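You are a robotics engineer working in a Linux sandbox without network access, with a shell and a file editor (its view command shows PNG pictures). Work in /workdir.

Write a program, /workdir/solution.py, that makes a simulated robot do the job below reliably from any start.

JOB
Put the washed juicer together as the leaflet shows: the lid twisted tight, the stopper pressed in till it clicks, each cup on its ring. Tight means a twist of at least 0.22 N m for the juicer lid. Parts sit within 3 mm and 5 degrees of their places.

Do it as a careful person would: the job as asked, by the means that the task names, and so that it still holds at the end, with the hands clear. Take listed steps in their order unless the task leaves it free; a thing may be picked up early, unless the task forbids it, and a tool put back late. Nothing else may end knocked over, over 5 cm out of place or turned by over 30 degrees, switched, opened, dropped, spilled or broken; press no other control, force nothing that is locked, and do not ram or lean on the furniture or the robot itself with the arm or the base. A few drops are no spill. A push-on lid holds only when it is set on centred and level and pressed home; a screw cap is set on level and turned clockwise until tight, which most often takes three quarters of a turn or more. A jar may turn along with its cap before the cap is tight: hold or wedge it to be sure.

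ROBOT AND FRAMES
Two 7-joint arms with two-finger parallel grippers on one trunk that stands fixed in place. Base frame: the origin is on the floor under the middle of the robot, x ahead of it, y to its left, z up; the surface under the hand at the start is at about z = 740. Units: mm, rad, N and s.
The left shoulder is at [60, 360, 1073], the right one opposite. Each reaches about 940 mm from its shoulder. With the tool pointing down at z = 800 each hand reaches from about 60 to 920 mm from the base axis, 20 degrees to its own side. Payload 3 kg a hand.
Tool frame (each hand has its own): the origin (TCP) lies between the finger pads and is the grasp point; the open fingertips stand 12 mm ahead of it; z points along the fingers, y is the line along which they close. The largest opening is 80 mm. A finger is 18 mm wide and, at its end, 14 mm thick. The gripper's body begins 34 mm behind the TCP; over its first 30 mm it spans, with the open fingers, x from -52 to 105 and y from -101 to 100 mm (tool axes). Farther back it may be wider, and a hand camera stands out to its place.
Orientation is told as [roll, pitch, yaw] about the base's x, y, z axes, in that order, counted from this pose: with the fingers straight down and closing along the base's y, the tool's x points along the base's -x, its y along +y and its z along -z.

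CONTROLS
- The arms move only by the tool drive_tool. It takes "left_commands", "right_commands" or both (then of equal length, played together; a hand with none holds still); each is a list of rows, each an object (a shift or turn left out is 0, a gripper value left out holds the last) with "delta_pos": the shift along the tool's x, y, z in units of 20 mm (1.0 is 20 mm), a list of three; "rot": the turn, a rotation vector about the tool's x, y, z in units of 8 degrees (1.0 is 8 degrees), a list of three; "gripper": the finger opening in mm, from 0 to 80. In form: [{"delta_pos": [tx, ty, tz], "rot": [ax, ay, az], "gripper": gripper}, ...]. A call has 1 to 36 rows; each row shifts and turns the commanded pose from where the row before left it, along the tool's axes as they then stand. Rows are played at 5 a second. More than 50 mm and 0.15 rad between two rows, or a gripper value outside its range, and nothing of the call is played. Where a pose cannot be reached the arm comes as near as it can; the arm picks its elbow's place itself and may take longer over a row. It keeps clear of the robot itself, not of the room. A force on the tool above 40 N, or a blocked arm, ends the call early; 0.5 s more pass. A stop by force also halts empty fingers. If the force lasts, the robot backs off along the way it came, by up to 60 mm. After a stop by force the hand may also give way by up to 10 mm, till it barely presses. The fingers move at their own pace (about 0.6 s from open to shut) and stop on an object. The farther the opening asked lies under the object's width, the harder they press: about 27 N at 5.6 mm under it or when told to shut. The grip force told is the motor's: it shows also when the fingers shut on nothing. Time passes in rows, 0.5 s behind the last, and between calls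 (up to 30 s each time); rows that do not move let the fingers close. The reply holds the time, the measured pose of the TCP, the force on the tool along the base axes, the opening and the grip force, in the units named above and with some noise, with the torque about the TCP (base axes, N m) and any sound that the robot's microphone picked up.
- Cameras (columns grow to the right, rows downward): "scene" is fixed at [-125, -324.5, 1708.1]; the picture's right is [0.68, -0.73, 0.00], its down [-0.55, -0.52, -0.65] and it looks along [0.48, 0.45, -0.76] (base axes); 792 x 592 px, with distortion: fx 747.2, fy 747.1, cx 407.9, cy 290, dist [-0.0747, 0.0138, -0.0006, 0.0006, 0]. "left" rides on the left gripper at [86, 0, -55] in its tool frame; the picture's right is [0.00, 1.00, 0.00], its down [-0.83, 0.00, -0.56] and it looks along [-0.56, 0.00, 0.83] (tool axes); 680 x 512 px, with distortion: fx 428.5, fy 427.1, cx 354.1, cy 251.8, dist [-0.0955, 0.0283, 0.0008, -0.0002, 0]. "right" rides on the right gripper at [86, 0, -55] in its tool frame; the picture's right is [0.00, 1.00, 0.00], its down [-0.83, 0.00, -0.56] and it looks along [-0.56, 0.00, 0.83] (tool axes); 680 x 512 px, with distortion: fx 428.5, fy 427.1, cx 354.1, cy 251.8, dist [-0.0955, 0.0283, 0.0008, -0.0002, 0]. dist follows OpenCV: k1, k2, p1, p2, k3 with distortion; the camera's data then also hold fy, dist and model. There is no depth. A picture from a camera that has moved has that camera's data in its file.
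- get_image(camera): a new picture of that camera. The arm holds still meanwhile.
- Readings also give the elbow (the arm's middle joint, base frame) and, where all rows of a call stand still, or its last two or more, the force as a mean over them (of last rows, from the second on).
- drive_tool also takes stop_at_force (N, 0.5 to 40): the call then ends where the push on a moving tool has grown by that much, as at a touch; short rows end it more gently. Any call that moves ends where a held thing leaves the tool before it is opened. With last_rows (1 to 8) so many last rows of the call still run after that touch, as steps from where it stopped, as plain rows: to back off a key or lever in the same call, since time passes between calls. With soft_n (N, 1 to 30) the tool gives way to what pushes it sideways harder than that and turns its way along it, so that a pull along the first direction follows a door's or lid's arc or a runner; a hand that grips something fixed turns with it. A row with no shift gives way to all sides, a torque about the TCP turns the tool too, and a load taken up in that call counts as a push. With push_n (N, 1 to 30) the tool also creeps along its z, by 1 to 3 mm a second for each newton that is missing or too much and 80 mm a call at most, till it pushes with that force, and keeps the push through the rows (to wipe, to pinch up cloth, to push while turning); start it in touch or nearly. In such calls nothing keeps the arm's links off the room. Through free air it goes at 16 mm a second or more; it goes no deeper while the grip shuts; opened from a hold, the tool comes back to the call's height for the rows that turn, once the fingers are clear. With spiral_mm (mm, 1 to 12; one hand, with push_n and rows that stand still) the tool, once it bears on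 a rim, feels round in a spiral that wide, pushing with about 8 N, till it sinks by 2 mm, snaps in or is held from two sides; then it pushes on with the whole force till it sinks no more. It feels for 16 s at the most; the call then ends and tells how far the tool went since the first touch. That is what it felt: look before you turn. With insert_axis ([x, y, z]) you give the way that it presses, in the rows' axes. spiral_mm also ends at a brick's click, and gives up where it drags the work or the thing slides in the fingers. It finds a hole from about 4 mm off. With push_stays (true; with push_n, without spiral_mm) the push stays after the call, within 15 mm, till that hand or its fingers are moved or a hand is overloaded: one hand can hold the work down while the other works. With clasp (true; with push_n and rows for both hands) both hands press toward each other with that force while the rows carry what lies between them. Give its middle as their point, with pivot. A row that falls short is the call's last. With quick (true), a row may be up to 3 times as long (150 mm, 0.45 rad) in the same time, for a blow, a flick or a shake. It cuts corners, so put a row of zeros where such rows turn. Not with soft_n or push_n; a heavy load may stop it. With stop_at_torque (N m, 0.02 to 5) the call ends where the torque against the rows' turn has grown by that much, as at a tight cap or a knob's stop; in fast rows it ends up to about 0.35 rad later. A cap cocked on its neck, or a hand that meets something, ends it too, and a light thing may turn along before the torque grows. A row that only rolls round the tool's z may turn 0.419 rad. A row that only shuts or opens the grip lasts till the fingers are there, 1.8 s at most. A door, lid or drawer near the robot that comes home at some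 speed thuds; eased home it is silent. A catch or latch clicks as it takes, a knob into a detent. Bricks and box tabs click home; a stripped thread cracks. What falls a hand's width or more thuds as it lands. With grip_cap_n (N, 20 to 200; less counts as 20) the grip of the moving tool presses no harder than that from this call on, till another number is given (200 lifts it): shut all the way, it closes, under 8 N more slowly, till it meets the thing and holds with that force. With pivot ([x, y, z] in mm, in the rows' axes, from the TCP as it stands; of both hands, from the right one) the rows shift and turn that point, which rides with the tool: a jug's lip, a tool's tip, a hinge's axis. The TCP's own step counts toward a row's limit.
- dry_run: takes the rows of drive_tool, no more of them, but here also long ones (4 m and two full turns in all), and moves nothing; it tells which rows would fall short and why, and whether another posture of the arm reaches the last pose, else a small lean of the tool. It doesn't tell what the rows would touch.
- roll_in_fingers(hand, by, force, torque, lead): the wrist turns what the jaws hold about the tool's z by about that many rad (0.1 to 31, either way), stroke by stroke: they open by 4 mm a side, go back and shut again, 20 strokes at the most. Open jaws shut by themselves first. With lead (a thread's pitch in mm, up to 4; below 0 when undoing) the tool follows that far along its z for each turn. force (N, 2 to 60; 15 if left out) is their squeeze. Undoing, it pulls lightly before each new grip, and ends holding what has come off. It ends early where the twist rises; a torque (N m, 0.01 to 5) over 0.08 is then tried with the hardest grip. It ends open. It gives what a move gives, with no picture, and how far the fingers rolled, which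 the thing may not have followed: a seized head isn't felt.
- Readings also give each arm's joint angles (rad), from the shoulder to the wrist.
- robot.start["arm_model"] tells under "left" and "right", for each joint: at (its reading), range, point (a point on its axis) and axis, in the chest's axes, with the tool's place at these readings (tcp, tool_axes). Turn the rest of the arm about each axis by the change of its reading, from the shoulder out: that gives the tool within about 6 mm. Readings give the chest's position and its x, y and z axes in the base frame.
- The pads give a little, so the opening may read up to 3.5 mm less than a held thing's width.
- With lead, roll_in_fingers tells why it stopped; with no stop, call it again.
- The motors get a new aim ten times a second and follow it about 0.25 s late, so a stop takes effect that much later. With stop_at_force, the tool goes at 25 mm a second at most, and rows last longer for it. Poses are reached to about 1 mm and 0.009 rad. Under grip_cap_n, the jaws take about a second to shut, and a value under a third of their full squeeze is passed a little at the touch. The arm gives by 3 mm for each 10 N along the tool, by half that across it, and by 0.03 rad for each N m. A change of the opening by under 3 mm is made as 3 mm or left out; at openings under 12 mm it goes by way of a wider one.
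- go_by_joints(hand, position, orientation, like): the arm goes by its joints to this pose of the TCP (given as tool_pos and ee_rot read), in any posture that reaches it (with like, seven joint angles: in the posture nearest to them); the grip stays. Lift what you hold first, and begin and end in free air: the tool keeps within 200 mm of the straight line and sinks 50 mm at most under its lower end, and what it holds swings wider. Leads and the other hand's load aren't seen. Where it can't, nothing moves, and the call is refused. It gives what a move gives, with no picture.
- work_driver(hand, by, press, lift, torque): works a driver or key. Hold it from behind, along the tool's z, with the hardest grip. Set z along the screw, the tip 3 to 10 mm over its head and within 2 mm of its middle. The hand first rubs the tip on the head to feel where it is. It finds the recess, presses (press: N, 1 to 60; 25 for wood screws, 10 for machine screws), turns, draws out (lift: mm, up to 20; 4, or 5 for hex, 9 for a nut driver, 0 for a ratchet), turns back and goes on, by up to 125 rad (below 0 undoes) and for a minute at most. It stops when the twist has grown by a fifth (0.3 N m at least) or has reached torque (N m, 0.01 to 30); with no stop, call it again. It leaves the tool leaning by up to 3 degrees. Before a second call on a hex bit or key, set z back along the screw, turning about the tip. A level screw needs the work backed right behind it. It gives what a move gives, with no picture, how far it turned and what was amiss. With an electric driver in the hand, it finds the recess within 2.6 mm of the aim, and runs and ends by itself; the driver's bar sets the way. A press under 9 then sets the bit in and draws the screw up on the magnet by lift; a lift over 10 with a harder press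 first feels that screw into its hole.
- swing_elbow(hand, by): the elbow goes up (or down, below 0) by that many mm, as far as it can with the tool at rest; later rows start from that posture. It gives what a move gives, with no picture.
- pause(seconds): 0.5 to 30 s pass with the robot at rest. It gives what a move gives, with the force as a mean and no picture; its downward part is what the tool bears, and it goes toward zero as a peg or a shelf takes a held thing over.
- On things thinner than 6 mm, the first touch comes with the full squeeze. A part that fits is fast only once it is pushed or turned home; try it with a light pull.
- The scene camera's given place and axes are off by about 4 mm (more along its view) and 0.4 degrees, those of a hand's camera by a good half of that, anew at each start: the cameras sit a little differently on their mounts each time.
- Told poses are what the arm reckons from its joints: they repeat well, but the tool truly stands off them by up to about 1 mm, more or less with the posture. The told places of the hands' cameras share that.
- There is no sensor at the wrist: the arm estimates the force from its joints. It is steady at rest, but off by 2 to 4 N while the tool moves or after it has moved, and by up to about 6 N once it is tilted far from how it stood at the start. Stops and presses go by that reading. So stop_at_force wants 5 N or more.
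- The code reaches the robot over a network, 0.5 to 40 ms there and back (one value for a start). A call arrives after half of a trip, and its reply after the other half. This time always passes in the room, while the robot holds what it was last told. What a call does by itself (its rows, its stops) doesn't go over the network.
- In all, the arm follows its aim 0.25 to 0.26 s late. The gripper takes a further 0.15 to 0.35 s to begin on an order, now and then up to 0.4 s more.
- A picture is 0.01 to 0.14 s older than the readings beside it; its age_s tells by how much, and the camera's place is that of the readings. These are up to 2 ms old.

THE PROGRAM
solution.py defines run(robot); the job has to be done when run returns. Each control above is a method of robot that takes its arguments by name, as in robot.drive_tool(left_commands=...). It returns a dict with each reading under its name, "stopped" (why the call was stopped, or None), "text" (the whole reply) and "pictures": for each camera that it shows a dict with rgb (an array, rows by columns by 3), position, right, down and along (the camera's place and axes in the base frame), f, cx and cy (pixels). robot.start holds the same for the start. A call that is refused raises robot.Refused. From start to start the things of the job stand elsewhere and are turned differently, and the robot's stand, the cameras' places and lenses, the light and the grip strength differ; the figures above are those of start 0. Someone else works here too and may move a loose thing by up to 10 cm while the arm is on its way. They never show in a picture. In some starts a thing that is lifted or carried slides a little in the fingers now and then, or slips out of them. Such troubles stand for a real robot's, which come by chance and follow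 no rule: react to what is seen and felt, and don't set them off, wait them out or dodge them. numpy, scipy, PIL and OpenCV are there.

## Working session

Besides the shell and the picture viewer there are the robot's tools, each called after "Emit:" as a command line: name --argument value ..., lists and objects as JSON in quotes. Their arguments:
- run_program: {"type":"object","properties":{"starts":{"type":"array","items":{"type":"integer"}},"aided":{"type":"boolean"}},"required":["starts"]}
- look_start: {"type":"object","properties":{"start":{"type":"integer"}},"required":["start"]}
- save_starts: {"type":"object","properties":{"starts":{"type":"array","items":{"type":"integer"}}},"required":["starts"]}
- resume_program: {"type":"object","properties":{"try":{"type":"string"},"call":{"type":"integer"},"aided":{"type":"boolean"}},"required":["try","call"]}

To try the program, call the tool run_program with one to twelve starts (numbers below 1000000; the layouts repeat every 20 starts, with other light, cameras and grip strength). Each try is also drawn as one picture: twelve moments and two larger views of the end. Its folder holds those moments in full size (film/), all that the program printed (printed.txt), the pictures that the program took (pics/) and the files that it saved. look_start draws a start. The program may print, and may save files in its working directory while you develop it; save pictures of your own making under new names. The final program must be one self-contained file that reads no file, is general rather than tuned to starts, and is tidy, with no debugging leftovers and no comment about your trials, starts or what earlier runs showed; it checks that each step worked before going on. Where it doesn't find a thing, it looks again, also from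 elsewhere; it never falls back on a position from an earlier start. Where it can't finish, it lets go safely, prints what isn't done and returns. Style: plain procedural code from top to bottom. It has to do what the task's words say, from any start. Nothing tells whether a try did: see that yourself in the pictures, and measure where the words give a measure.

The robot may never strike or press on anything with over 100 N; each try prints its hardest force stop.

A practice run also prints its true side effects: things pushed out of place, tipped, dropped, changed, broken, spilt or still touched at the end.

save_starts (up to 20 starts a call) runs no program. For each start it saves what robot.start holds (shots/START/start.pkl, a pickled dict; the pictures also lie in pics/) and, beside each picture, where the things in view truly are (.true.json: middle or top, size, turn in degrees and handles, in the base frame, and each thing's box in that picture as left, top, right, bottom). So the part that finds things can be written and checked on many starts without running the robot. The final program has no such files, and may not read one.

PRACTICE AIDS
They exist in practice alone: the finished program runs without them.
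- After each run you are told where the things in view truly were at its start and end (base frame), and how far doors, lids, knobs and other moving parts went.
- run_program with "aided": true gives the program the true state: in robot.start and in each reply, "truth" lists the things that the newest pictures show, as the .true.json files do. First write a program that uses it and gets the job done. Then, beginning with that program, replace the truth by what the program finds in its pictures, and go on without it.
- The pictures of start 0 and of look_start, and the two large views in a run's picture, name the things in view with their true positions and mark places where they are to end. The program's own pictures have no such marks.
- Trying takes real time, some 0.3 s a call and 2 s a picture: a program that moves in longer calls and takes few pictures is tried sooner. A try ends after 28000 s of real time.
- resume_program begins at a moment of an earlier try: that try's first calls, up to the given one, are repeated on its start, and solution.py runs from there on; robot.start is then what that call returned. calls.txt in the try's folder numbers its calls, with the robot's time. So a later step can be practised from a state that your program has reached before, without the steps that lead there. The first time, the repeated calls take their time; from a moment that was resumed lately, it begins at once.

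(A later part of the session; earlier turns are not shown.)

Emit:
resume_program --try "053_start273" --call 65

```text
start 273: the program ran to its end; ended at 409 s after 220 calls; force stops 0; side effects: none; picture: runs/054_start273/film.png
truly, at the start (base frame, mm): juicer motor middle [520.0, 0.0, 803.0], turned -90.0 degrees; juicer bowl middle [691.0, 330.0, 765.0], turned -174.0 degrees; shaft seal middle [323.0, 257.0, 746.0], turned -173.0 degrees; sweeper cage middle [483.0, 238.0, 767.0], turned -130.0 degrees; juice strainer middle [372.0, 415.0, 772.0], turned 128.0 degrees; juicer auger middle [339.0, 78.0, 777.0], turned 115.0 degrees; feed hopper middle [500.0, -383.0, 762.0], turned 110.0 degrees; food pusher middle [648.0, -377.0, 784.0], turned -26.0 degrees; pulp gate middle [304.0, 153.0, 756.0], turned -103.0 degrees; juice cup middle [503.0, 364.0, 778.0], turned -119.0 degrees; pulp cup middle [368.0, -144.0, 778.0], turned 175.0 degrees; juicer lid middle [526.0, -243.0, 787.0], turned -167.0 degrees; spout stopper middle [617.0, -74.0, 752.0], turned 102.0 degrees; stopper block middle [385.0, 0.0, 749.0], turned -90.0 degrees; juicer leaflet middle [773.0, 33.0, 873.0], turned -92.0 degrees
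truly, at the end (base frame, mm): juicer motor middle [520.0, 0.0, 803.0], turned -90.0 degrees; juicer bowl middle [691.0, 330.0, 765.0], turned -174.0 degrees; shaft seal middle [323.0, 257.0, 746.0], turned -173.0 degrees; sweeper cage middle [483.0, 238.0, 767.0], turned -130.0 degrees; juice strainer middle [372.0, 415.0, 772.0], turned 128.0 degrees; juicer auger middle [339.0, 78.0, 777.0], turned 115.0 degrees; feed hopper middle [500.0, -383.0, 762.0], turned 110.0 degrees; food pusher middle [648.0, -377.0, 784.0], turned -26.0 degrees; pulp gate middle [304.0, 153.0, 756.0], turned -103.0 degrees; juice cup middle [503.0, 364.0, 778.0], turned -119.0 degrees; pulp cup middle [368.0, -144.0, 778.0], turned 175.0 degrees; juicer lid middle [526.0, -243.0, 787.0], turned -167.0 degrees; spout stopper middle [326.0, 194.0, 751.0], turned -15.0 degrees
The juicer is put together.
calls 220 looks 36 cpu 153
```

```bash
cd /workdir; grep -v "search " runs/054_start273/log.txt | cut -c1-210 | sed -n '/make_room stopper/,$p' | grep -v "^.\{12\}     \. l" | head -150; cat /tmp/fake_new.txt
```

```text
  92  204.1 ===== make_room stopper cpu 96
  92  204.1 move_on_table stopper
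  92  204.1 shove stopper right
  92  204.1 travel left
  99  242.6      . r 1 [480.6, -360.4, 1259.9] [0.0, 0.2, -0.1] F [0.5, -1.1, -0.2] Tz -0.09 w 8.1 0.0 el 37 ey -323 q13 [-0.31, 0.24]  
  99  242.6 travel right
 101  243.7      . r 3 [480.6, -360.1, 1142.0] [0.0, 0.2, -0.1] F [0.1, -0.1, 0.5] Tz -0.03 w 8.1 0.1 el 43 ey -317 q13 [-0.32, 0.28]  
 102  244.8      . r 3 [480.3, -359.8, 1022.3] [0.0, 0.3, -0.1] F [0.4, -1.8, -0.3] Tz 0.1 w 8.1 0.2 el 33 ey -327 q13 [-0.31, 0.3]  
 103  247.2      . r 9 [528.6, -212.3, 1022.4] [8.6, 6.9, 60.1] F [0.6, -2.7, -0.3] Tz -0.02 w 8.1 0.2 el 1 ey -336 q13 [-0.09, 0.39]  
 104  249.5      . r 9 [579.2, -65.3, 1022.5] [17.4, 13.8, 119.4] F [0.5, -2.0, 1.0] Tz -0.14 w 8.1 0.0 el 50 ey -292 q13 [0.12, 0.56]  
 105  251.9      . r 9 [628.4, 82.9, 1022.9] [26.0, 20.7, 179.3] F [0.0, -1.1, 0.6] Tz 0.18 w 8.1 0.2 el 55 ey -208 q13 [0.44, 0.56]  
 106  253.6      . r 6 [628.2, 81.7, 822.0] [26.0, 20.7, 179.2] F [0.8, 0.3, -0.1] Tz 0.03 w 8.1 0.0 el 63 ey -191 q13 [0.46, 0.48]  
 107  257.2      . r 15 [651.3, 50.3, 761.0] [25.7, 20.7, 179.5] F [-0.8, -0.5, 2.2] Tz 0.1 w 8.1 0.1 el 58 ey -198 q13 [0.43, 0.43]  
 108  259.3      . r 8 [646.1, 14.9, 763.8] [25.7, 21.0, 179.6] F [3.4, 4.4, 9.5] Tz -0.03 w 7.8 0.1 el 63 ey -219 q13 [0.36, 0.42]  
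 109  260.8      . r 5 [620.8, 46.0, 822.2] [25.9, 20.7, 179.5] F [1.5, -1.1, -0.6] Tz 0.0 w 8.1 0.0 el 71 ey -216 q13 [0.38, 0.5]  
 109  260.8 find stopper
 109  260.8 travel right
 111  262.6      . r 6 [620.4, 46.2, 1022.6] [25.9, 20.7, 179.4] F [0.2, -1.2, -0.4] Tz -0.01 w 8.1 0.0 el 58 ey -237 q13 [0.34, 0.58]  
 112  265.7      . r 13 [550.5, -156.2, 1022.9] [12.8, 10.4, 89.2] F [-0.4, -2.4, -0.7] Tz -0.08 w 8.1 0.0 el 21 ey -326 q13 [-0.01, 0.45]  
 113  268.8      . r 13 [480.8, -360.8, 1022.4] [0.0, 0.1, 0.3] F [-0.6, -0.7, -1.0] Tz 0.12 w 8.1 0.1 el 36 ey -324 q13 [-0.34, 0.33]  
 114  270.0      . r 3 [481.0, -360.4, 1140.8] [-0.2, 0.0, 0.4] F [0.5, -1.1, -0.9] Tz -0.03 w 8.1 0.0 el 43 ey -317 q13 [-0.33, 0.28]  
 115  271.1      . r 3 [480.4, -360.4, 1259.9] [-0.1, 0.2, -0.1] F [0.6, -1.9, -0.3] Tz 0.03 w 8.1 0.0 el 39 ey -321 q13 [-0.32, 0.25]  
 129  282.8    fallen stopper {} q 0.56 tilt 90  spots [[653.0, 22.0], [639.0, -12.0], [627.0, -12.0], [639.0, -24.0], [647.0, -4.0]] cpu 5
 129  282.8 travel left
 136  296.7      . r 1 [480.1, -360.0, 1259.8] [0.4, 0.1, -0.1] F [-0.3, -1.2, -0.7] Tz -0.07 w 80.1 0.1 el 38 ey -322 q13 [-0.32, 0.25]  
 138  298.0      . r 4 [480.3, -360.7, 1137.8] [0.4, 0.1, -0.1] F [0.6, -0.6, 1.1] Tz 0.18 w 80.1 0.1 el 43 ey -317 q13 [-0.33, 0.28]  
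 139  299.3      . r 4 [480.4, -360.0, 1014.7] [0.3, 0.2, -0.0] F [-0.1, -1.4, -0.6] Tz 0.09 w 80.1 0.0 el 32 ey -328 q13 [-0.32, 0.31]  
 140  300.9      . r 5 [553.0, -180.7, 1014.7] [-0.2, 10.9, -22.9] F [0.5, -2.5, -0.8] Tz 0.07 w 80.1 0.0 el 12 ey -339 q13 [-0.21, 0.53]  
 141  302.0      . r 0 [553.2, -180.7, 1014.7] [-0.4, 10.9, -22.9] F [0.3, -1.8, -1.2] Tz 0.06 w 80.1 0.1 el 8 ey -335 q13 [-0.03, 0.35] J 
 142  303.6      . r 5 [625.4, -1.8, 1015.9] [0.0, 22.1, -45.1] F [0.4, -1.8, -0.7] Tz 0.09 w 80.1 0.1 el 32 ey -289 q13 [0.2, 0.33]  
 143  305.0      . r 4 [626.3, -1.7, 875.1] [0.2, 22.2, -44.9] F [-0.4, -1.4, -1.4] Tz 0.0 w 80.1 0.1 el 41 ey -276 q13 [0.23, 0.3]  
 146  307.1      . r 7 [626.0, -12.3, 875.2] [-0.2, 22.0, -0.1] F [-0.2, -2.8, 0.7] Tz -0.05 w 80.1 0.0 el 43 ey -262 q13 [0.26, 0.34]  
 147  308.0      . r 2 [627.1, -11.8, 814.7] [-0.1, 21.9, 0.2] F [0.8, -1.8, 0.4] Tz -0.14 w 80.1 0.0 el 44 ey -255 q13 [0.27, 0.32]  
 150  309.1      . r 2 [626.1, -12.3, 874.4] [-0.1, 21.9, 0.2] F [-0.9, -2.1, -0.4] Tz -0.12 w 80.1 0.0 el 42 ey -261 q13 [0.26, 0.33]  
 151  311.0      . r 7 [626.2, -21.5, 875.8] [0.0, 21.9, 44.8] F [0.1, -1.4, 0.7] Tz -0.03 w 80.1 0.1 el 48 ey -248 q13 [0.29, 0.39]  
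 152  311.0    fallen stopper {} q 0.57 tilt 90  spots [[635.0, -12.0]] cpu 2
 152  311.0 move_on_table stopper
 152  311.0 take stopper ('right', (2.5, 11.6, 9, 0), -85, 0, 6, 0)
 152  311.0 reach_for stopper right
 153  319.1      . r 1 [626.0, -22.0, 875.2] [0.0, 21.9, 44.9] F [0.2, -1.4, 0.7] Tz 0.0 w 32.5 0.0 el 49 ey -249 q13 [0.29, 0.39]  
 153  319.1 travel right
 155  322.0      . r 12 [627.5, -5.6, 875.9] [7.5, 13.5, 130.6] F [-0.6, -2.4, -0.2] Tz 0.02 w 32.5 0.1 el 81 ey -276 q13 [0.14, 0.59]  
 156  324.9      . r 12 [628.8, 10.1, 874.7] [15.0, 5.2, 216.8] F [0.3, -0.5, 0.1] Tz -0.03 w 32.5 0.1 el 115 ey -308 q13 [-0.02, 0.77]  
 157  326.0      . r 0 [628.6, 9.7, 874.6] [14.9, 5.2, 217.0] F [0.7, -0.5, 0.6] Tz 0.12 w 32.5 0.1 el 79 ey -281 q13 [0.14, 0.55] J 
 158  326.9      . r 2 [629.6, 10.5, 833.3] [14.9, 5.2, 216.5] F [-0.1, -2.1, -0.2] Tz 0.04 w 32.5 0.2 el 79 ey -273 q13 [0.18, 0.51]  
 159  326.9    fit stopper q 0.69 moved [-0.7, 0.3, -0.6] yaw -179.9 tilt 89.5 
 160  328.9      . r 3 [635.6, 6.3, 802.5] [15.4, 4.3, 217.0] F [1.3, -1.4, 0.7] Tz 0.12 w 32.5 0.1 el 78 ey -268 q13 [0.2, 0.48]  
 161  331.2      . r 9 [645.3, -1.7, 760.5] [15.0, 4.0, 216.6] F [-0.1, -0.8, 2.7] Tz -0.05 w 32.2 0.0 el 76 ey -264 q13 [0.21, 0.44]  
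 162  331.2    fit stopper q 0.64 moved [-0.1, -0.4, 0.2] yaw 179.9 tilt 90.2 
 163  332.1      . r 1 [645.0, -2.0, 760.5] [14.8, 5.1, 216.6] F [0.2, -0.4, 3.7] Tz 0.0 w 32.2 0.0 el 77 ey -266 q13 [0.21, 0.44]  
 164  332.9      . r 1 [644.9, -1.8, 760.7] [15.4, 5.0, 216.7] F [0.3, -0.3, 3.6] Tz 0.01 w 32.2 0.0 el 75 ey -264 q13 [0.21, 0.43]  
 165  334.7      . r 3 [645.5, -2.1, 758.3] [15.6, 5.0, 216.5] F [0.2, 0.1, 0.3] Tz -0.07 w 10.1 30.9 el 74 ey -263 q13 [0.22, 0.43]  
 166  336.0      . r 3 [644.7, -2.2, 790.8] [14.9, 5.1, 216.5] F [0.0, -1.6, -0.8] Tz 0.05 w 10.1 30.6 el 77 ey -271 q13 [0.19, 0.46]  
 166  336.0 set_aside right
 168  345.9      . r 3 [644.8, -1.8, 900.0] [14.8, 5.1, 216.4] F [0.5, -0.6, -0.7] Tz 0.01 w 10.1 31.1 el 76 ey -287 q13 [0.12, 0.56]  
 169  348.5      . r 10 [482.5, 90.3, 900.9] [7.7, 5.2, 146.1] F [0.9, -1.3, -0.4] Tz -0.05 w 10.1 30.7 el 65 ey -240 q13 [0.37, 0.53]  
 170  351.2      . r 10 [321.9, 182.4, 901.4] [0.1, 4.8, 75.3] F [-1.0, -1.6, -0.3] Tz -0.06 w 10.1 30.8 el 50 ey -199 q13 [0.71, 0.44]  
 171  352.2      . r 0 [322.4, 182.0, 901.2] [0.1, 4.8, 75.2] F [-0.4, -0.9, 0.4] Tz 0.02 w 10.1 30.9 el 74 ey -209 q13 [0.55, 0.61] J 
 172  353.4      . r 3 [320.3, 183.2, 804.1] [0.1, 4.7, 75.2] F [-1.1, -1.5, -0.2] Tz -0.04 w 10.1 31.0 el 86 ey -177 q13 [0.64, 0.51]  
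 173  354.2      . r 1 [321.2, 181.7, 803.9] [-0.3, 5.3, 74.8] F [-0.8, -1.6, 0.1] Tz 0.05 w 10.1 30.8 el 85 ey -176 q13 [0.64, 0.5]  
 174  354.9      . r 1 [321.6, 181.4, 803.7] [0.3, 4.7, 74.8] F [-0.2, -1.4, 0.4] Tz 0.03 w 10.1 30.5 el 86 ey -178 q13 [0.63, 0.51]  
 175  356.7      . r 3 [320.7, 182.1, 770.3] [-0.2, 4.9, 75.3] F [-0.3, -1.1, 1.5] Tz 0.03 w 10.1 31.3 el 87 ey -165 q13 [0.67, 0.47]  
 176  358.6      . r 8 [321.7, 181.9, 759.1] [-0.1, 5.4, 74.7] F [0.0, -0.3, 0.5] Tz 0.09 w 10.1 30.8 el 87 ey -160 q13 [0.68, 0.45]  stopped in row 7 (right hand): the force on the tool changed by as much as w
 177  359.6      . r 4 [321.7, 181.9, 759.1] [0.0, 5.3, 74.8] F [0.1, -0.6, 0.4] Tz -0.05 w 10.1 31.6 el 87 ey -160 q13 [0.68, 0.46]  stopped in row 3 (right hand): the force on the tool changed by as much as w
 177  359.6 let_go right
 178  360.8      . r 1 [321.5, 182.1, 759.1] [0.0, 5.3, 74.8] F [0.0, -0.6, 0.4] Tz -0.04 w 26.3 0.1 el 87 ey -160 q13 [0.68, 0.46]  
 179  363.1      . r 3 [320.7, 181.7, 802.8] [0.0, 5.3, 74.8] F [1.1, -2.0, -2.0] Tz 0.05 w 26.3 0.1 el 85 ey -176 q13 [0.64, 0.5]  
 179  363.1 find stopper
 179  363.1 travel right
 181  364.4      . r 3 [320.9, 181.4, 918.6] [0.0, 5.2, 74.8] F [-0.9, -1.6, -0.4] Tz -0.08 w 26.3 0.2 el 68 ey -213 q13 [0.56, 0.61]  
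 182  365.7      . r 3 [321.0, 181.1, 1033.2] [0.0, 5.2, 74.8] F [-0.8, -1.6, -1.3] Tz 0.12 w 26.3 0.1 el 47 ey -239 q13 [0.52, 0.67]  
 183  367.2      . r 5 [375.2, 0.3, 1032.3] [0.1, 3.4, 49.9] F [0.2, -1.1, 0.0] Tz 0.0 w 26.3 0.0 el 24 ey -313 q13 [0.3, 0.53]  
 184  368.8      . r 5 [426.7, -179.1, 1033.4] [-0.1, 1.7, 24.9] F [-0.1, -0.8, 0.0] Tz -0.08 w 26.3 0.1 el 38 ey -341 q13 [0.14, 0.31]  
 185  370.3      . r 5 [480.7, -359.6, 1032.9] [0.2, 0.1, 0.4] F [0.0, -0.7, 1.1] Tz 0.01 w 26.3 0.0 el 11 ey -349 q13 [-0.1, 0.1]  
 186  372.0      . r 6 [481.3, -359.0, 1260.1] [-0.4, 0.0, -0.0] F [0.1, -0.8, -0.1] Tz -0.03 w 26.3 0.1 el 17 ey -343 q13 [-0.14, 0.12]  
 200  383.6    fallen stopper {} q 0.61 tilt 89  spots [[322.0, 185.0], [329.0, 195.0], [321.0, 203.0], [321.0, 187.0], [337.0, 203.0]] cpu 2
 214  398.8    fallen stopper {} q 0.61 tilt 90  spots [[327.0, 195.0]] cpu 1
 214  398.8 ===== make_room hopper cpu 151
 214  398.8 ===== make_room pusher cpu 152
 214  398.8 ===== make_room pulp cup cpu 152
 214  398.8 ===== make_room juice cup cpu 152
 214  398.8 ===== park left cpu 152
 214  398.8 travel left
 220  409.0 ===== park right cpu 153
20 bow:l6 sea:l53 cag:l83 str:l26 aug:l74 lid:l22 RELAY( gat:l12 ->[542, -75]) gat:r19 sto:l121 hop:r6 pus:l24 pul:r35 jui:l39 [The juicer is put together.] l0/280 r0/270 rows 1387 16s
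21 bow:l5 sea:l84 cag:l72 str:l32 aug:l73 lid:r6 RELAY( gat:l5 ->[382, -88]) gat:r45 sto:l189 hop:r26 pus:l24 pul:r35 jui:l38 [The juicer is put together.] l0/270 r0/280 rows 1442 15s
22 bow:l9 sea:l294 cag:l10 str:l12 aug:l24 lid:r6 RELAY( gat:r16 ->[631, -166]) gat:r11 sto:l74 hop:r12 pus:r13 pul:r41 jui:l43 [The juicer is put together.] l0/269 r4/280 rows 1473 15s
23 bow:l7 sea:r67 cag:l49 str:l30 aug:r45 lid:r46 gat:r20 RELAY( sto:l53 ->[597, 270]) sto:l22 hop:r9 pus:r18 pul:r38 jui:l38 [The juicer is put together.] l0/280 r0/270 rows 1387 12s
24 bow:l6 sea:l73 cag:l17 str:l24 aug:r44 lid:r6 RELAY( gat:l16 ->[383, -100]) gat:r30 sto:r23 hop:r7 pus:r32 pul:r35 jui:l48 [The juicer is put together.] l0/280 r0/270 rows 1460 11s
25 RELAY( gat:r374 ->[492, -202]) bow:l5 sea:r86 cag:l9 str:l18 aug:l24 lid:r6 gat:r33 sto:l32 hop:r7 pus:r38 pul:r36 jui:l35 [The juicer is put together.] l0/270 r0/270 rows 1486 13s
26 RELAY( gat:r10 ->[470, 218]) bow:l9 sea:r210 cag:r32 str:l52 aug:r50 lid:r6 gat:r116 sto:l44 hop:r39 pus:r45 pul:r35 jui:l41 [The juicer is put together.] l0/270 r0/270 rows 1512 14s
27 bow:l9 sea:l65 cag:l60 str:l34 RELAY( aug:r94 ->[401, -136]) aug:r47 lid:r6 RELAY( gat:r39 ->[341, -56]) gat:r38 RELAY( sto:l297 ->[581, 264]) sto:l23 hop:r19 pus:r25 pul:r35 jui:l38 [The juicer is put together.] l0/280 r0/270 rows 1499 14s
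28 bow:l10 sea:l79 cag:l12 str:l37 aug:l27 lid:r6 gat:r98 sto:l25 hop:r8 pus:l49 pul:r35 jui:l36 [The juicer is put together.] l0/270 r25/270 rows 1372 12s
29 bow:l31 sea:l47 cag:l9 str:l20 aug:l47 lid:r6 gat:r101 sto:l19 hop:r48 pus:l150 pul:r40 jui:l41 [The juicer is put together.] l0/280 r68/270 rows 1450 14s
30 RELAY( gat:r321 ->[451, 234]) bow:l9 sea:r78 cag:l77 str:l79 aug:r53 lid:r12 gat:r146 sto:l34 hop:r60 pus:r20 pul:r38 jui:l38 [The juicer is put together.] l0/270 r0/270 rows 1513 15s
31 bow:l9 sea:r76 cag:l50 str:l55 aug:r71 lid:r6 RELAY( gat:l162 ->[410, 167]) gat:r83 sto:l42 hop:r9 pus:r15 pul:r35 jui:l38 [The juicer is put together.] l0/270 r0/270 rows 1459 12s
32 RELAY( bow:l1659 ->[832, 379]) bow:l17 sea:l53 cag:l10 str:l22 RELAY( aug:r22 ->[512, -21]) aug:l23 RELAY( lid:r9 ->[532, 139]) lid:l6 gat:r36 RELAY( sto:r15 ->[612, -21]) sto:l13 RELAY( hop:r6 ->[512, -41]) hop:l6 pus:l55 pul:r50 jui:l47 [The juicer is put together.] l0/270 r- rows 1823 30s
33 RELAY( sto:r32 ->[625, -203]) bow:l9 sea:r230 cag:l23 str:l64 aug:r47 lid:r9 gat:r119 sto:r21 hop:r25 pus:r7 pul:r37 jui:l35 [The juicer is put together.] l0/270 r0/270 rows 1551 16s
34 bow:l6 sea:l70 cag:l37 str:l25 aug:r38 lid:r6 RELAY( gat:l24 ->[439, -112]) gat:r28 sto:l25 hop:r7 pus:r37 pul:r37 jui:l80 [The juicer is put together.] l0/280 r0/270 rows 1451 13s
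35 bow:l16 sea:r38 cag:l79 str:l33 aug:r73 lid:r12 RELAY( gat:r21 ->[481, -179]) gat:r36 sto:l40 hop:r15 pus:l14 pul:r35 jui:l43 [The juicer is put together.] l0/270 r0/270 rows 1533 14s
36 bow:l7 sea:r95 cag:l21 str:l7 aug:r40 lid:r6 gat:r35 sto:l60 hop:r22 pus:r19 pul:r36 jui:l35 [The juicer is put together.] l0/270 r0/270 rows 1385 12s
37 bow:l13 sea:l88 cag:l9 str:l18 aug:r47 lid:r6 RELAY( gat:r16 ->[472, -121]) gat:l39 sto:r123 hop:r50 pus:r7 pul:r36 RELAY( jui:l23 ->[472, -121]) jui:r39 [The juicer is put together.] l0/280 r0/270 rows 1540 17s
38 bow:l10 sea:l46 cag:l40 str:l31 aug:r27 lid:r6 gat:r32 sto:l51 hop:r9 pus:r34 pul:r35 jui:l41 [The juicer is put together.] l0/269 r0/270 rows 1314 11s
39 bow:l14 sea:l91 cag:l29 str:l76 aug:r70 lid:r6 RELAY( gat:r53 ->[492, -188]) gat:r24 sto:l19 hop:r11 pus:l10 pul:r38 jui:l39 [The juicer is put together.] l0/270 r0/270 rows 1425 10s
```

View /workdir/runs/054_start273/film.png

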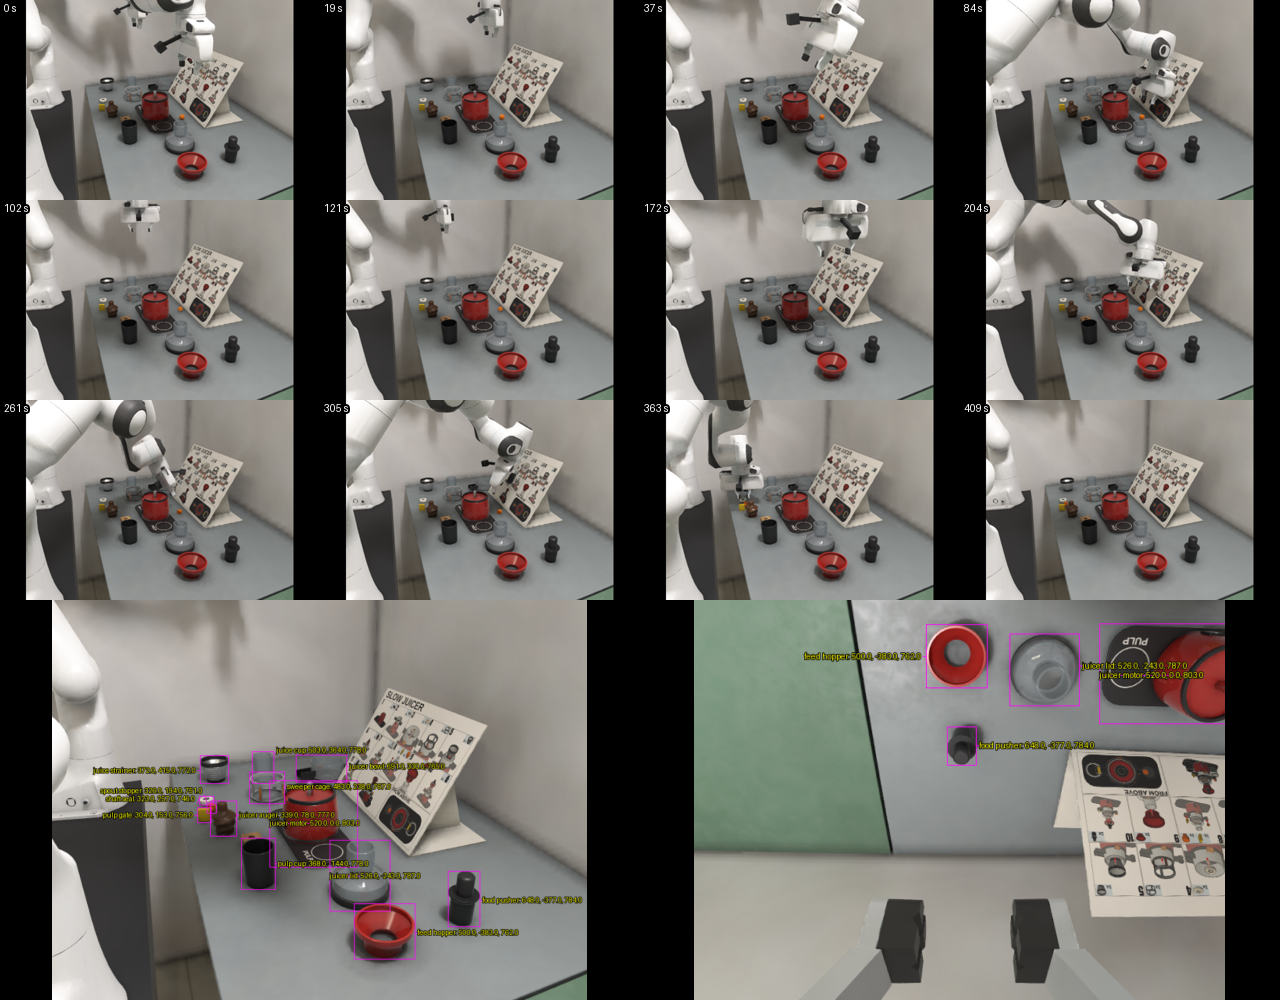

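```bash
cd /workdir; python dev/build.py final; awk 'length>120' solution.py; grep -n "steps\[:13\]\|open(\|pickle" solution.py; python -m pyflakes solution.py 2>&1 | head; cp solution.py solution_055.py; cp -r src src_055; diff solution_052.py solution.py; cd dev; export OMP_NUM_THREADS=1 OPENBLAS_NUM_THREADS=1; (nice python t72.py 7 900 > /tmp/stress_new.txt 2>&1 &)
```

```text
1956 lines
python3.13: No module named pyflakes
1225a1226,1255
> def pushes(hand, name, shift, turns, least):
>     """For each roll, pitch and yaw of a hand: the cost of pushing a part by a shift, and the pose to begin in."""
>     skin, middle = [carry(where[name], SHAPES[name][points]) for points in ('skin', 'middle')]
>     way, first = unit(shift), np.hstack([0 * turns, turns])
>     tools = np.array([tool_frame(pose) for pose in first])
>     first[:, :2] = (middle - (((middle - skin) @ way).max() + 19) * way - 12 * tools[:, :3, 2])[:, :2]
>     first[:, 2] = max(skin[:, 2].min(), TABLE) + 2 - lowest(tools, 8)
>     first = unwound(hand, first)
>     costs = rate('take', hand, name, first, 8, scene(), least)
>     for offset in np.linspace(shift + 6 * way, 0, int(np.linalg.norm(shift) / 25) + 1, endpoint=False):
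>         free = costs < np.inf
>         if free.any():
>             later = rate('take', hand, name, moved(first[free], offset), 8, scene(name), least)
>             costs[free] = np.maximum(costs[free], later)
>     return costs, first
> 
> 
> def easiest_push(hand, name, shift, pose):
>     """Varies the turn of a hand for a push in ever finer steps, and asks for more room each time. Gives
>     a cost and the pose; one in which the hand may graze something costs far more."""
>     cost = np.inf
>     for spread, least, extra in ((9, -8, np.inf), (6, -5, np.inf), (3, GRAZE, 3 * NOT_STANDING), (2, 2.5, 0)):
>         turns = np.vstack([pose[3:], rng.normal(pose[3:], spread * DEG, (60, 3))])
>         costs, poses = pushes(hand, name, shift, turns[abs(turns[:, 0]) < 27 * DEG], least)
>         if costs.min() == np.inf:
>             break
>         cost, pose = costs.min() + extra, poses[costs.argmin()]
>     return cost, pose
> 
> 
1227,1251c1257,1278
<     """The hand, and the poses at the two ends of a push that brings a part out into the open; or None."""
<     skin, foot, plans = carry(where[name], SHAPES[name]['skin']), max(foot_of(name, where[name]), TABLE), []
<     middle, others = carry(where[name], SHAPES[name]['middle']), scene(name)
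<     turns = np.array(list(product([0], [0], [0], range(-26, 27, 13), (-25, 0, 25, 50), range(0, 360, 20)))) * DEG
<     tools = np.array([tool_frame(turn) for turn in turns])
<     for way in map(heading, np.arange(0, 360, 20) * DEG):
<         room = [min(gap(other, local(place, skin + far * way + 2 * UP)).min() for other, place in others)
<                 for far in range(0, 61, 15)]
<         turns[:, :2] = (middle - (((middle - skin) @ way).max() + 19) * way - 12 * tools[:, :3, 2])[:, :2]
<         turns[:, 2] = foot + 2 - lowest(tools, 8)
<         for hand in HANDS if room[2] > min(room[0], 10) else ():
<             first = unwound(hand, turns)
<             costs = rate('take', hand, name, first, 8, scene(), GRAZE)
<             for stage in (2, 4):
<                 first, costs, goal = first[costs < np.inf], costs[costs < np.inf], frame(15 * stage * way) @ where[name]
<                 inside = cv2.pointPolygonTest(state['table'], (middle + 15 * stage * way)[:2].tolist(), True)
<                 if not len(costs) or min(room[:stage + 1]) < min(room[0], 0) or inside < -20:
<                     break
<                 last = moved(first, (15 * stage + 6) * way)
<                 costs = np.maximum(costs, rate('take', hand, name, last, 8, others, GRAZE))
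<                 k = costs.argmin()
<                 plans += [(costs[k] - 4 * min(room[stage], 60), goal, hand, first[k], last[k])] * int(costs[k] < np.inf)
<     plans = sorted(plans, key=lambda plan: plan[0])[:12]
<     costs = [plan[0] + min(spare_take(name, plan[1], others)[0], 2 * NOT_STANDING) for plan in plans]
<     return plans[np.argmin(costs)][2:] if plans else None
---
>     """The hand, and the poses at the two ends of a push that brings a part out into the open, and if
>     possible not back where the last push brought it from; or None."""
>     skin, middle = [carry(where[name], SHAPES[name][points]) for points in ('skin', 'middle')]
>     turns = np.array(list(product(range(-26, 27, 13), (-25, 0, 25, 50), range(0, 360, 20)))) * DEG
>     others, rough, plans = scene(name), [], []
>     for way, far in product(map(heading, np.arange(0, 360, 20) * DEG), (30, 60, 105, 150)):
>         room = [min(gap(other, local(place, skin + part * way + 2 * UP)).min() for other, place in others)
>                 for part in range(0, far + 1, 15)]
>         inside = cv2.pointPolygonTest(state['table'], (middle + far * way)[:2].tolist(), True)
>         if room[-1] > min(room[0], 10) and min(room) >= min(room[0], 0) and inside > -20:
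>             ways = {hand: pushes(hand, name, far * way, turns, 4 * GRAZE) for hand in HANDS}
>             if any(costs.min() < np.inf for costs, _ in ways.values()):
>                 then = min(spare_take(name, frame(far * way) @ where[name], others)[0], 3 * NOT_STANDING)
>                 then += far - 4 * min(room[-1], 60) + 100 * max(-way @ state['pushed'].get(name, 0 * UP), 0)
>                 rough += [(costs.min() + then, then, hand, far * way, poses[costs.argmin()])
>                           for hand, (costs, poses) in ways.items() if costs.min() < np.inf]
>     for _, then, hand, shift, pose in sorted(rough, key=lambda plan: plan[0]):
>         cost, first = easiest_push(hand, name, shift, pose)
>         plans += [(cost + then, hand, first, moved(first, shift + 6 * unit(shift)))] * int(cost < np.inf)
>         if sum(plan[0] < 3 * NOT_STANDING for plan in plans) > 5:
>             break
>     return min(plans, key=lambda plan: plan[0])[1:] if plans else None
1592c1619,1620
<     """Pushes a part along the table with the fingertips."""
---
>     """Pushes a part along the table with the fingertips, and notes how far it went."""
>     before = carry(where[name], SHAPES[name]['middle'])
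1600a1629
>     state['pushed'][name] = carry(where[name], SHAPES[name]['middle']) - before
1864,1866c1893,1897
<     """Moves a part out from where the juicer, as it grows, would shut it in."""
<     then = spare_take(name, where[name], scene_at(name))[0]
<     if then > 200 and spare_take(name, where[name], scene(name))[0] <= then - 200:
---
>     """Moves a part out from where the juicer, as it grows, would shut it in, and again while that is so."""
>     for bearable in [200] + [NOT_STANDING] * 5:
>         then = spare_take(name, where[name], scene_at(name))[0]
>         if then < bearable or spare_take(name, where[name], scene(name))[0] > then - 200:
>             return
1910c1941
<                  blocked=[], lost={}, snapped=False)
---
>                  blocked=[], pushed={}, lost={}, snapped=False)
```

Emit:
run_program --starts '[273,278,279,280,281,282]'

```text
start 273: the program ran to its end; ended at 834 s after 664 calls; force stops 0; side effects: none; picture: runs/055_start273/film.png
truly, at the start (base frame, mm): juicer motor middle [520.0, 0.0, 803.0], turned -90.0 degrees; juicer bowl middle [691.0, 330.0, 765.0], turned -174.0 degrees; shaft seal middle [323.0, 257.0, 746.0], turned -173.0 degrees; sweeper cage middle [483.0, 238.0, 767.0], turned -130.0 degrees; juice strainer middle [372.0, 415.0, 772.0], turned 128.0 degrees; juicer auger middle [339.0, 78.0, 777.0], turned 115.0 degrees; feed hopper middle [500.0, -383.0, 762.0], turned 110.0 degrees; food pusher middle [648.0, -377.0, 784.0], turned -26.0 degrees; pulp gate middle [304.0, 153.0, 756.0], turned -103.0 degrees; juice cup middle [503.0, 364.0, 778.0], turned -119.0 degrees; pulp cup middle [368.0, -144.0, 778.0], turned 175.0 degrees; juicer lid middle [526.0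, -243.0, 787.0], turned -167.0 degrees; spout stopper middle [617.0, -74.0, 752.0], turned 102.0 degrees; stopper block middle [385.0, 0.0, 749.0], turned -90.0 degrees; juicer leaflet middle [773.0, 33.0, 873.0], turned -92.0 degrees
truly, at the end (base frame, mm): juicer motor middle [520.0, 0.0, 803.0], turned -90.0 degrees; juicer bowl middle [516.0, 4.0, 860.0], turned -90.0 degrees; sweeper cage middle [519.0, 0.0, 866.0], turned -175.0 degrees; juice strainer middle [519.0, 1.0, 871.0], turned 127.0 degrees; juicer auger middle [520.0, 0.0, 885.0], turned 93.0 degrees; feed hopper middle [519.0, 1.0, 980.0], turned 169.0 degrees; food pusher middle [519.0, 1.0, 971.0], turned 19.0 degrees; pulp gate middle [519.0, -81.0, 864.0], turned 90.0 degrees; juice cup middle [520.0, 100.0, 785.0], turned -44.0 degrees; pulp cup middle [520.0, -101.0, 785.0], turned 146.0 degrees; juicer lid middle [520.0, 1.0, 922.0], turned 13.0 degrees; spout stopper middle [520.0, 89.0, 865.0], turned -120.0 degrees
Trouble: the strainer is not where it was
The juicer is put together.

start 278: the program ran to its end; ended at 745 s after 592 calls; force stops 0; side effects: none; picture: runs/055_start278/film.png
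truly, at the start (base frame, mm): juicer motor middle [568.0, 31.0, 803.0], turned -80.0 degrees; juicer bowl middle [610.0, 300.0, 765.0], turned 180.0 degrees; shaft seal middle [440.0, -34.0, 746.0], turned -92.0 degrees; sweeper cage middle [434.0, 300.0, 767.0], turned -58.0 degrees; juice strainer middle [381.0, 147.0, 772.0], turned -89.0 degrees; juicer auger middle [546.0, -320.0, 777.0], turned -113.0 degrees; feed hopper middle [713.0, -341.0, 762.0], turned -87.0 degrees; food pusher middle [434.0, -350.0, 784.0], turned -51.0 degrees; pulp gate middle [489.0, -226.0, 756.0], turned -31.0 degrees; juice cup middle [674.0, 487.0, 778.0], turned 34.0 degrees; pulp cup middle [380.0, -198.0, 778.0], turned 164.0 degrees; juicer lid middle [607.0, -194.0, 787.0], turned 178.0 degrees; spout stopper middle [416.0, -86.0, 752.0], turned -18.0 degrees; stopper block middle [435.0, 50.0, 749.0], turned -90.0 degrees
truly, at the end (base frame, mm): juicer motor middle [568.0, 31.0, 803.0], turned -80.0 degrees; juicer bowl middle [563.0, 33.0, 860.0], turned -80.0 degrees; sweeper cage middle [567.0, 31.0, 866.0], turned -104.0 degrees; juice strainer middle [567.0, 32.0, 871.0], turned -110.0 degrees; juicer auger middle [568.0, 31.0, 885.0], turned -137.0 degrees; feed hopper middle [567.0, 30.0, 980.0], turned -122.0 degrees; food pusher middle [567.0, 30.0, 971.0], turned -43.0 degrees; pulp gate middle [581.0, -50.0, 864.0], turned -82.0 degrees; juice cup middle [550.0, 130.0, 785.0], turned -165.0 degrees; pulp cup middle [587.0, -68.0, 785.0], turned 84.0 degrees; juicer lid middle [567.0, 31.0, 922.0], turned 7.0 degrees; spout stopper middle [552.0, 118.0, 865.0], turned 26.0 degrees
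Trouble: something is in the way to the seal
Trouble: the seal is not where it was
The juicer is put together.

start 279: the program ran to its end; ended at 775 s after 602 calls; force stops 0; side effects: none; picture: runs/055_start279/film.png
truly, at the start (base frame, mm): juicer motor middle [560.0, 56.0, 803.0], turned -81.0 degrees; juicer bowl middle [681.0, 389.0, 765.0], turned -8.0 degrees; shaft seal middle [309.0, 1.0, 746.0], turned -100.0 degrees; sweeper cage middle [462.0, 287.0, 767.0], turned -7.0 degrees; juice strainer middle [331.0, 274.0, 772.0], turned -83.0 degrees; juicer auger middle [393.0, -256.0, 777.0], turned 169.0 degrees; feed hopper middle [657.0, -364.0, 762.0], turned 133.0 degrees; food pusher middle [397.0, -47.0, 784.0], turned -91.0 degrees; pulp gate middle [292.0, -326.0, 756.0], turned 136.0 degrees; juice cup middle [493.0, 429.0, 778.0], turned -28.0 degrees; pulp cup middle [419.0, -409.0, 778.0], turned -98.0 degrees; juicer lid middle [540.0, -192.0, 787.0], turned 23.0 degrees; spout stopper middle [662.0, 276.0, 752.0], turned 50.0 degrees; stopper block middle [385.0, 50.0, 749.0], turned -90.0 degrees
truly, at the end (base frame, mm): juicer motor middle [560.0, 56.0, 803.0], turned -81.0 degrees; juicer bowl middle [555.0, 59.0, 860.0], turned -81.0 degrees; sweeper cage middle [559.0, 56.0, 866.0], turned -42.0 degrees; juice strainer middle [559.0, 56.0, 871.0], turned 0.0 degrees; juicer auger middle [560.0, 56.0, 885.0], turned 166.0 degrees; feed hopper middle [559.0, 57.0, 980.0], turned -159.0 degrees; food pusher middle [559.0, 57.0, 971.0], turned -82.0 degrees; pulp gate middle [573.0, -24.0, 864.0], turned 99.0 degrees; juice cup middle [545.0, 155.0, 785.0], turned 102.0 degrees; pulp cup middle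 [577.0, -43.0, 785.0], turned 136.0 degrees; juicer lid middle [560.0, 57.0, 922.0], turned -148.0 degrees; spout stopper middle [546.0, 144.0, 865.0], turned 45.0 degrees
The juicer is put together.

start 280: the program ran to its end; ended at 918 s after 723 calls; force stops 0; side effects: none; picture: runs/055_start280/film.png
truly, at the start (base frame, mm): juicer motor middle [520.0, 150.0, 803.0], turned -90.0 degrees; juicer bowl middle [695.0, 478.0, 765.0], turned -77.0 degrees; shaft seal middle [557.0, 485.0, 746.0], turned 69.0 degrees; sweeper cage middle [353.0, 377.0, 767.0], turned 120.0 degrees; juice strainer middle [473.0, 375.0, 772.0], turned 1.0 degrees; juicer auger middle [301.0, 121.0, 777.0], turned 107.0 degrees; feed hopper middle [741.0, -275.0, 762.0], turned 156.0 degrees; food pusher middle [378.0, -80.0, 784.0], turned -86.0 degrees; pulp gate middle [559.0, 337.0, 756.0], turned -96.0 degrees; juice cup middle [609.0, 638.0, 778.0], turned -71.0 degrees; pulp cup middle [446.0, -225.0, 778.0], turned 95.0 degrees; juicer lid middle [516.0, -89.0, 787.0], turned 98.0 degrees; spout stopper middle [348.0, -168.0, 752.0], turned -92.0 degrees; juicer leaflet middle [787.0, 119.0, 873.0], turned -95.0 degrees; stopper block middle [385.0, 150.0, 749.0], turned -90.0 degrees
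truly, at the end (base frame, mm): juicer motor middle [520.0, 150.0, 803.0], turned -90.0 degrees; juicer bowl middle [516.0, 153.0, 860.0], turned -91.0 degrees; sweeper cage middle [520.0, 150.0, 866.0], turned 179.0 degrees; juice strainer middle [520.0, 150.0, 871.0], turned 59.0 degrees; juicer auger middle [520.0, 150.0, 885.0], turned 90.0 degrees; feed hopper middle [520.0, 150.0, 980.0], turned 158.0 degrees; food pusher middle [520.0, 149.0, 972.0], turned -86.0 degrees; pulp gate middle [519.0, 67.0, 864.0], turned -91.0 degrees; juice cup middle [521.0, 250.0, 785.0], turned 164.0 degrees; pulp cup middle [519.0, 50.0, 785.0], turned 56.0 degrees; juicer lid middle [520.0, 150.0, 922.0], turned -83.0 degrees; spout stopper middle [522.0, 238.0, 865.0], turned 163.0 degrees
Trouble: the pulp cup is not in the right hand
Trouble: the pulp cup is not in the left hand
Trouble: the juice cup is not in the left hand
The juicer is put together.

start 281: the program ran to its end; ended at 899 s after 707 calls; force stops 0; side effects: none; picture: runs/055_start281/film.png
truly, at the start (base frame, mm): juicer motor middle [536.0, 107.0, 803.0], turned -98.0 degrees; juicer bowl middle [690.0, 415.0, 765.0], turned -118.0 degrees; shaft seal middle [336.0, -111.0, 746.0], turned 107.0 degrees; sweeper cage middle [341.0, 234.0, 767.0], turned -150.0 degrees; juice strainer middle [450.0, 390.0, 772.0], turned -52.0 degrees; juicer auger middle [302.0, 119.0, 777.0], turned 89.0 degrees; feed hopper middle [498.0, -328.0, 762.0], turned -68.0 degrees; food pusher middle [308.0, 35.0, 784.0], turned 18.0 degrees; pulp gate middle [468.0, 291.0, 756.0], turned 54.0 degrees; juice cup middle [449.0, 518.0, 778.0], turned -92.0 degrees; pulp cup middle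 [463.0, -204.0, 778.0], turned -43.0 degrees; juicer lid middle [612.0, -136.0, 787.0], turned 104.0 degrees; spout stopper middle [374.0, -253.0, 752.0], turned 101.0 degrees; stopper block middle [385.0, 100.0, 749.0], turned -90.0 degrees; juicer leaflet middle [802.0, 22.0, 873.0], turned -90.0 degrees
truly, at the end (base frame, mm): 
Trouble: the pulp cup is not in the right hand
Trouble: the pulp cup is not in the right hand
Trouble: something is in the way to the pulp cup
The juicer is put together.

start 282: the program ran to its end; ended at 931 s after 724 calls; force stops 0; side effects: none; picture: runs/055_start282/film.png
truly, at the start (base frame, mm): juicer motor middle [661.0, 61.0, 803.0], turned -88.0 degrees; juicer bowl middle [713.0, 341.0, 765.0], turned -68.0 degrees; shaft seal middle [776.0, 51.0, 746.0], turned 7.0 degrees; sweeper cage middle [507.0, 174.0, 767.0], turned -168.0 degrees; juice strainer middle [529.0, 413.0, 772.0], turned 52.0 degrees; juicer auger middle [491.0, -35.0, 777.0], turned -101.0 degrees; feed hopper middle [749.0, -386.0, 762.0], turned 112.0 degrees; food pusher middle [521.0, -369.0, 784.0], turned 93.0 degrees; pulp gate middle [561.0, -33.0, 756.0], turned 149.0 degrees; juice cup middle [716.0, 512.0, 778.0], turned 43.0 degrees; pulp cup middle [598.0, -304.0, 778.0], turned 178.0 degrees; juicer lid middle [661.0, -165.0, 787.0], turned -105.0 degrees; spout stopper middle [529.0, -175.0, 752.0], turned -39.0 degrees; stopper block middle [535.0, 50.0, 749.0], turned -90.0 degrees
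truly, at the end (base frame, mm): juicer motor middle [661.0, 61.0, 803.0], turned -88.0 degrees; juicer bowl middle [657.0, 64.0, 860.0], turned -88.0 degrees; sweeper cage middle [660.0, 61.0, 866.0], turned -179.0 degrees; juice strainer middle [660.0, 62.0, 871.0], turned 10.0 degrees; juicer auger middle [661.0, 61.0, 885.0], turned -94.0 degrees; feed hopper middle [661.0, 61.0, 980.0], turned 174.0 degrees; food pusher middle [660.0, 62.0, 972.0], turned 65.0 degrees; pulp gate middle [663.0, -21.0, 864.0], turned -88.0 degrees; juice cup middle [658.0, 160.0, 785.0], turned -150.0 degrees; pulp cup middle [665.0, -39.0, 785.0], turned 46.0 degrees; juicer lid middle [661.0, 61.0, 922.0], turned 77.0 degrees; spout stopper middle [657.0, 149.0, 865.0], turned -110.0 degrees
Trouble: the motor is not to be seen
Trouble: the motor is not to be seen
The juicer is put together.
```

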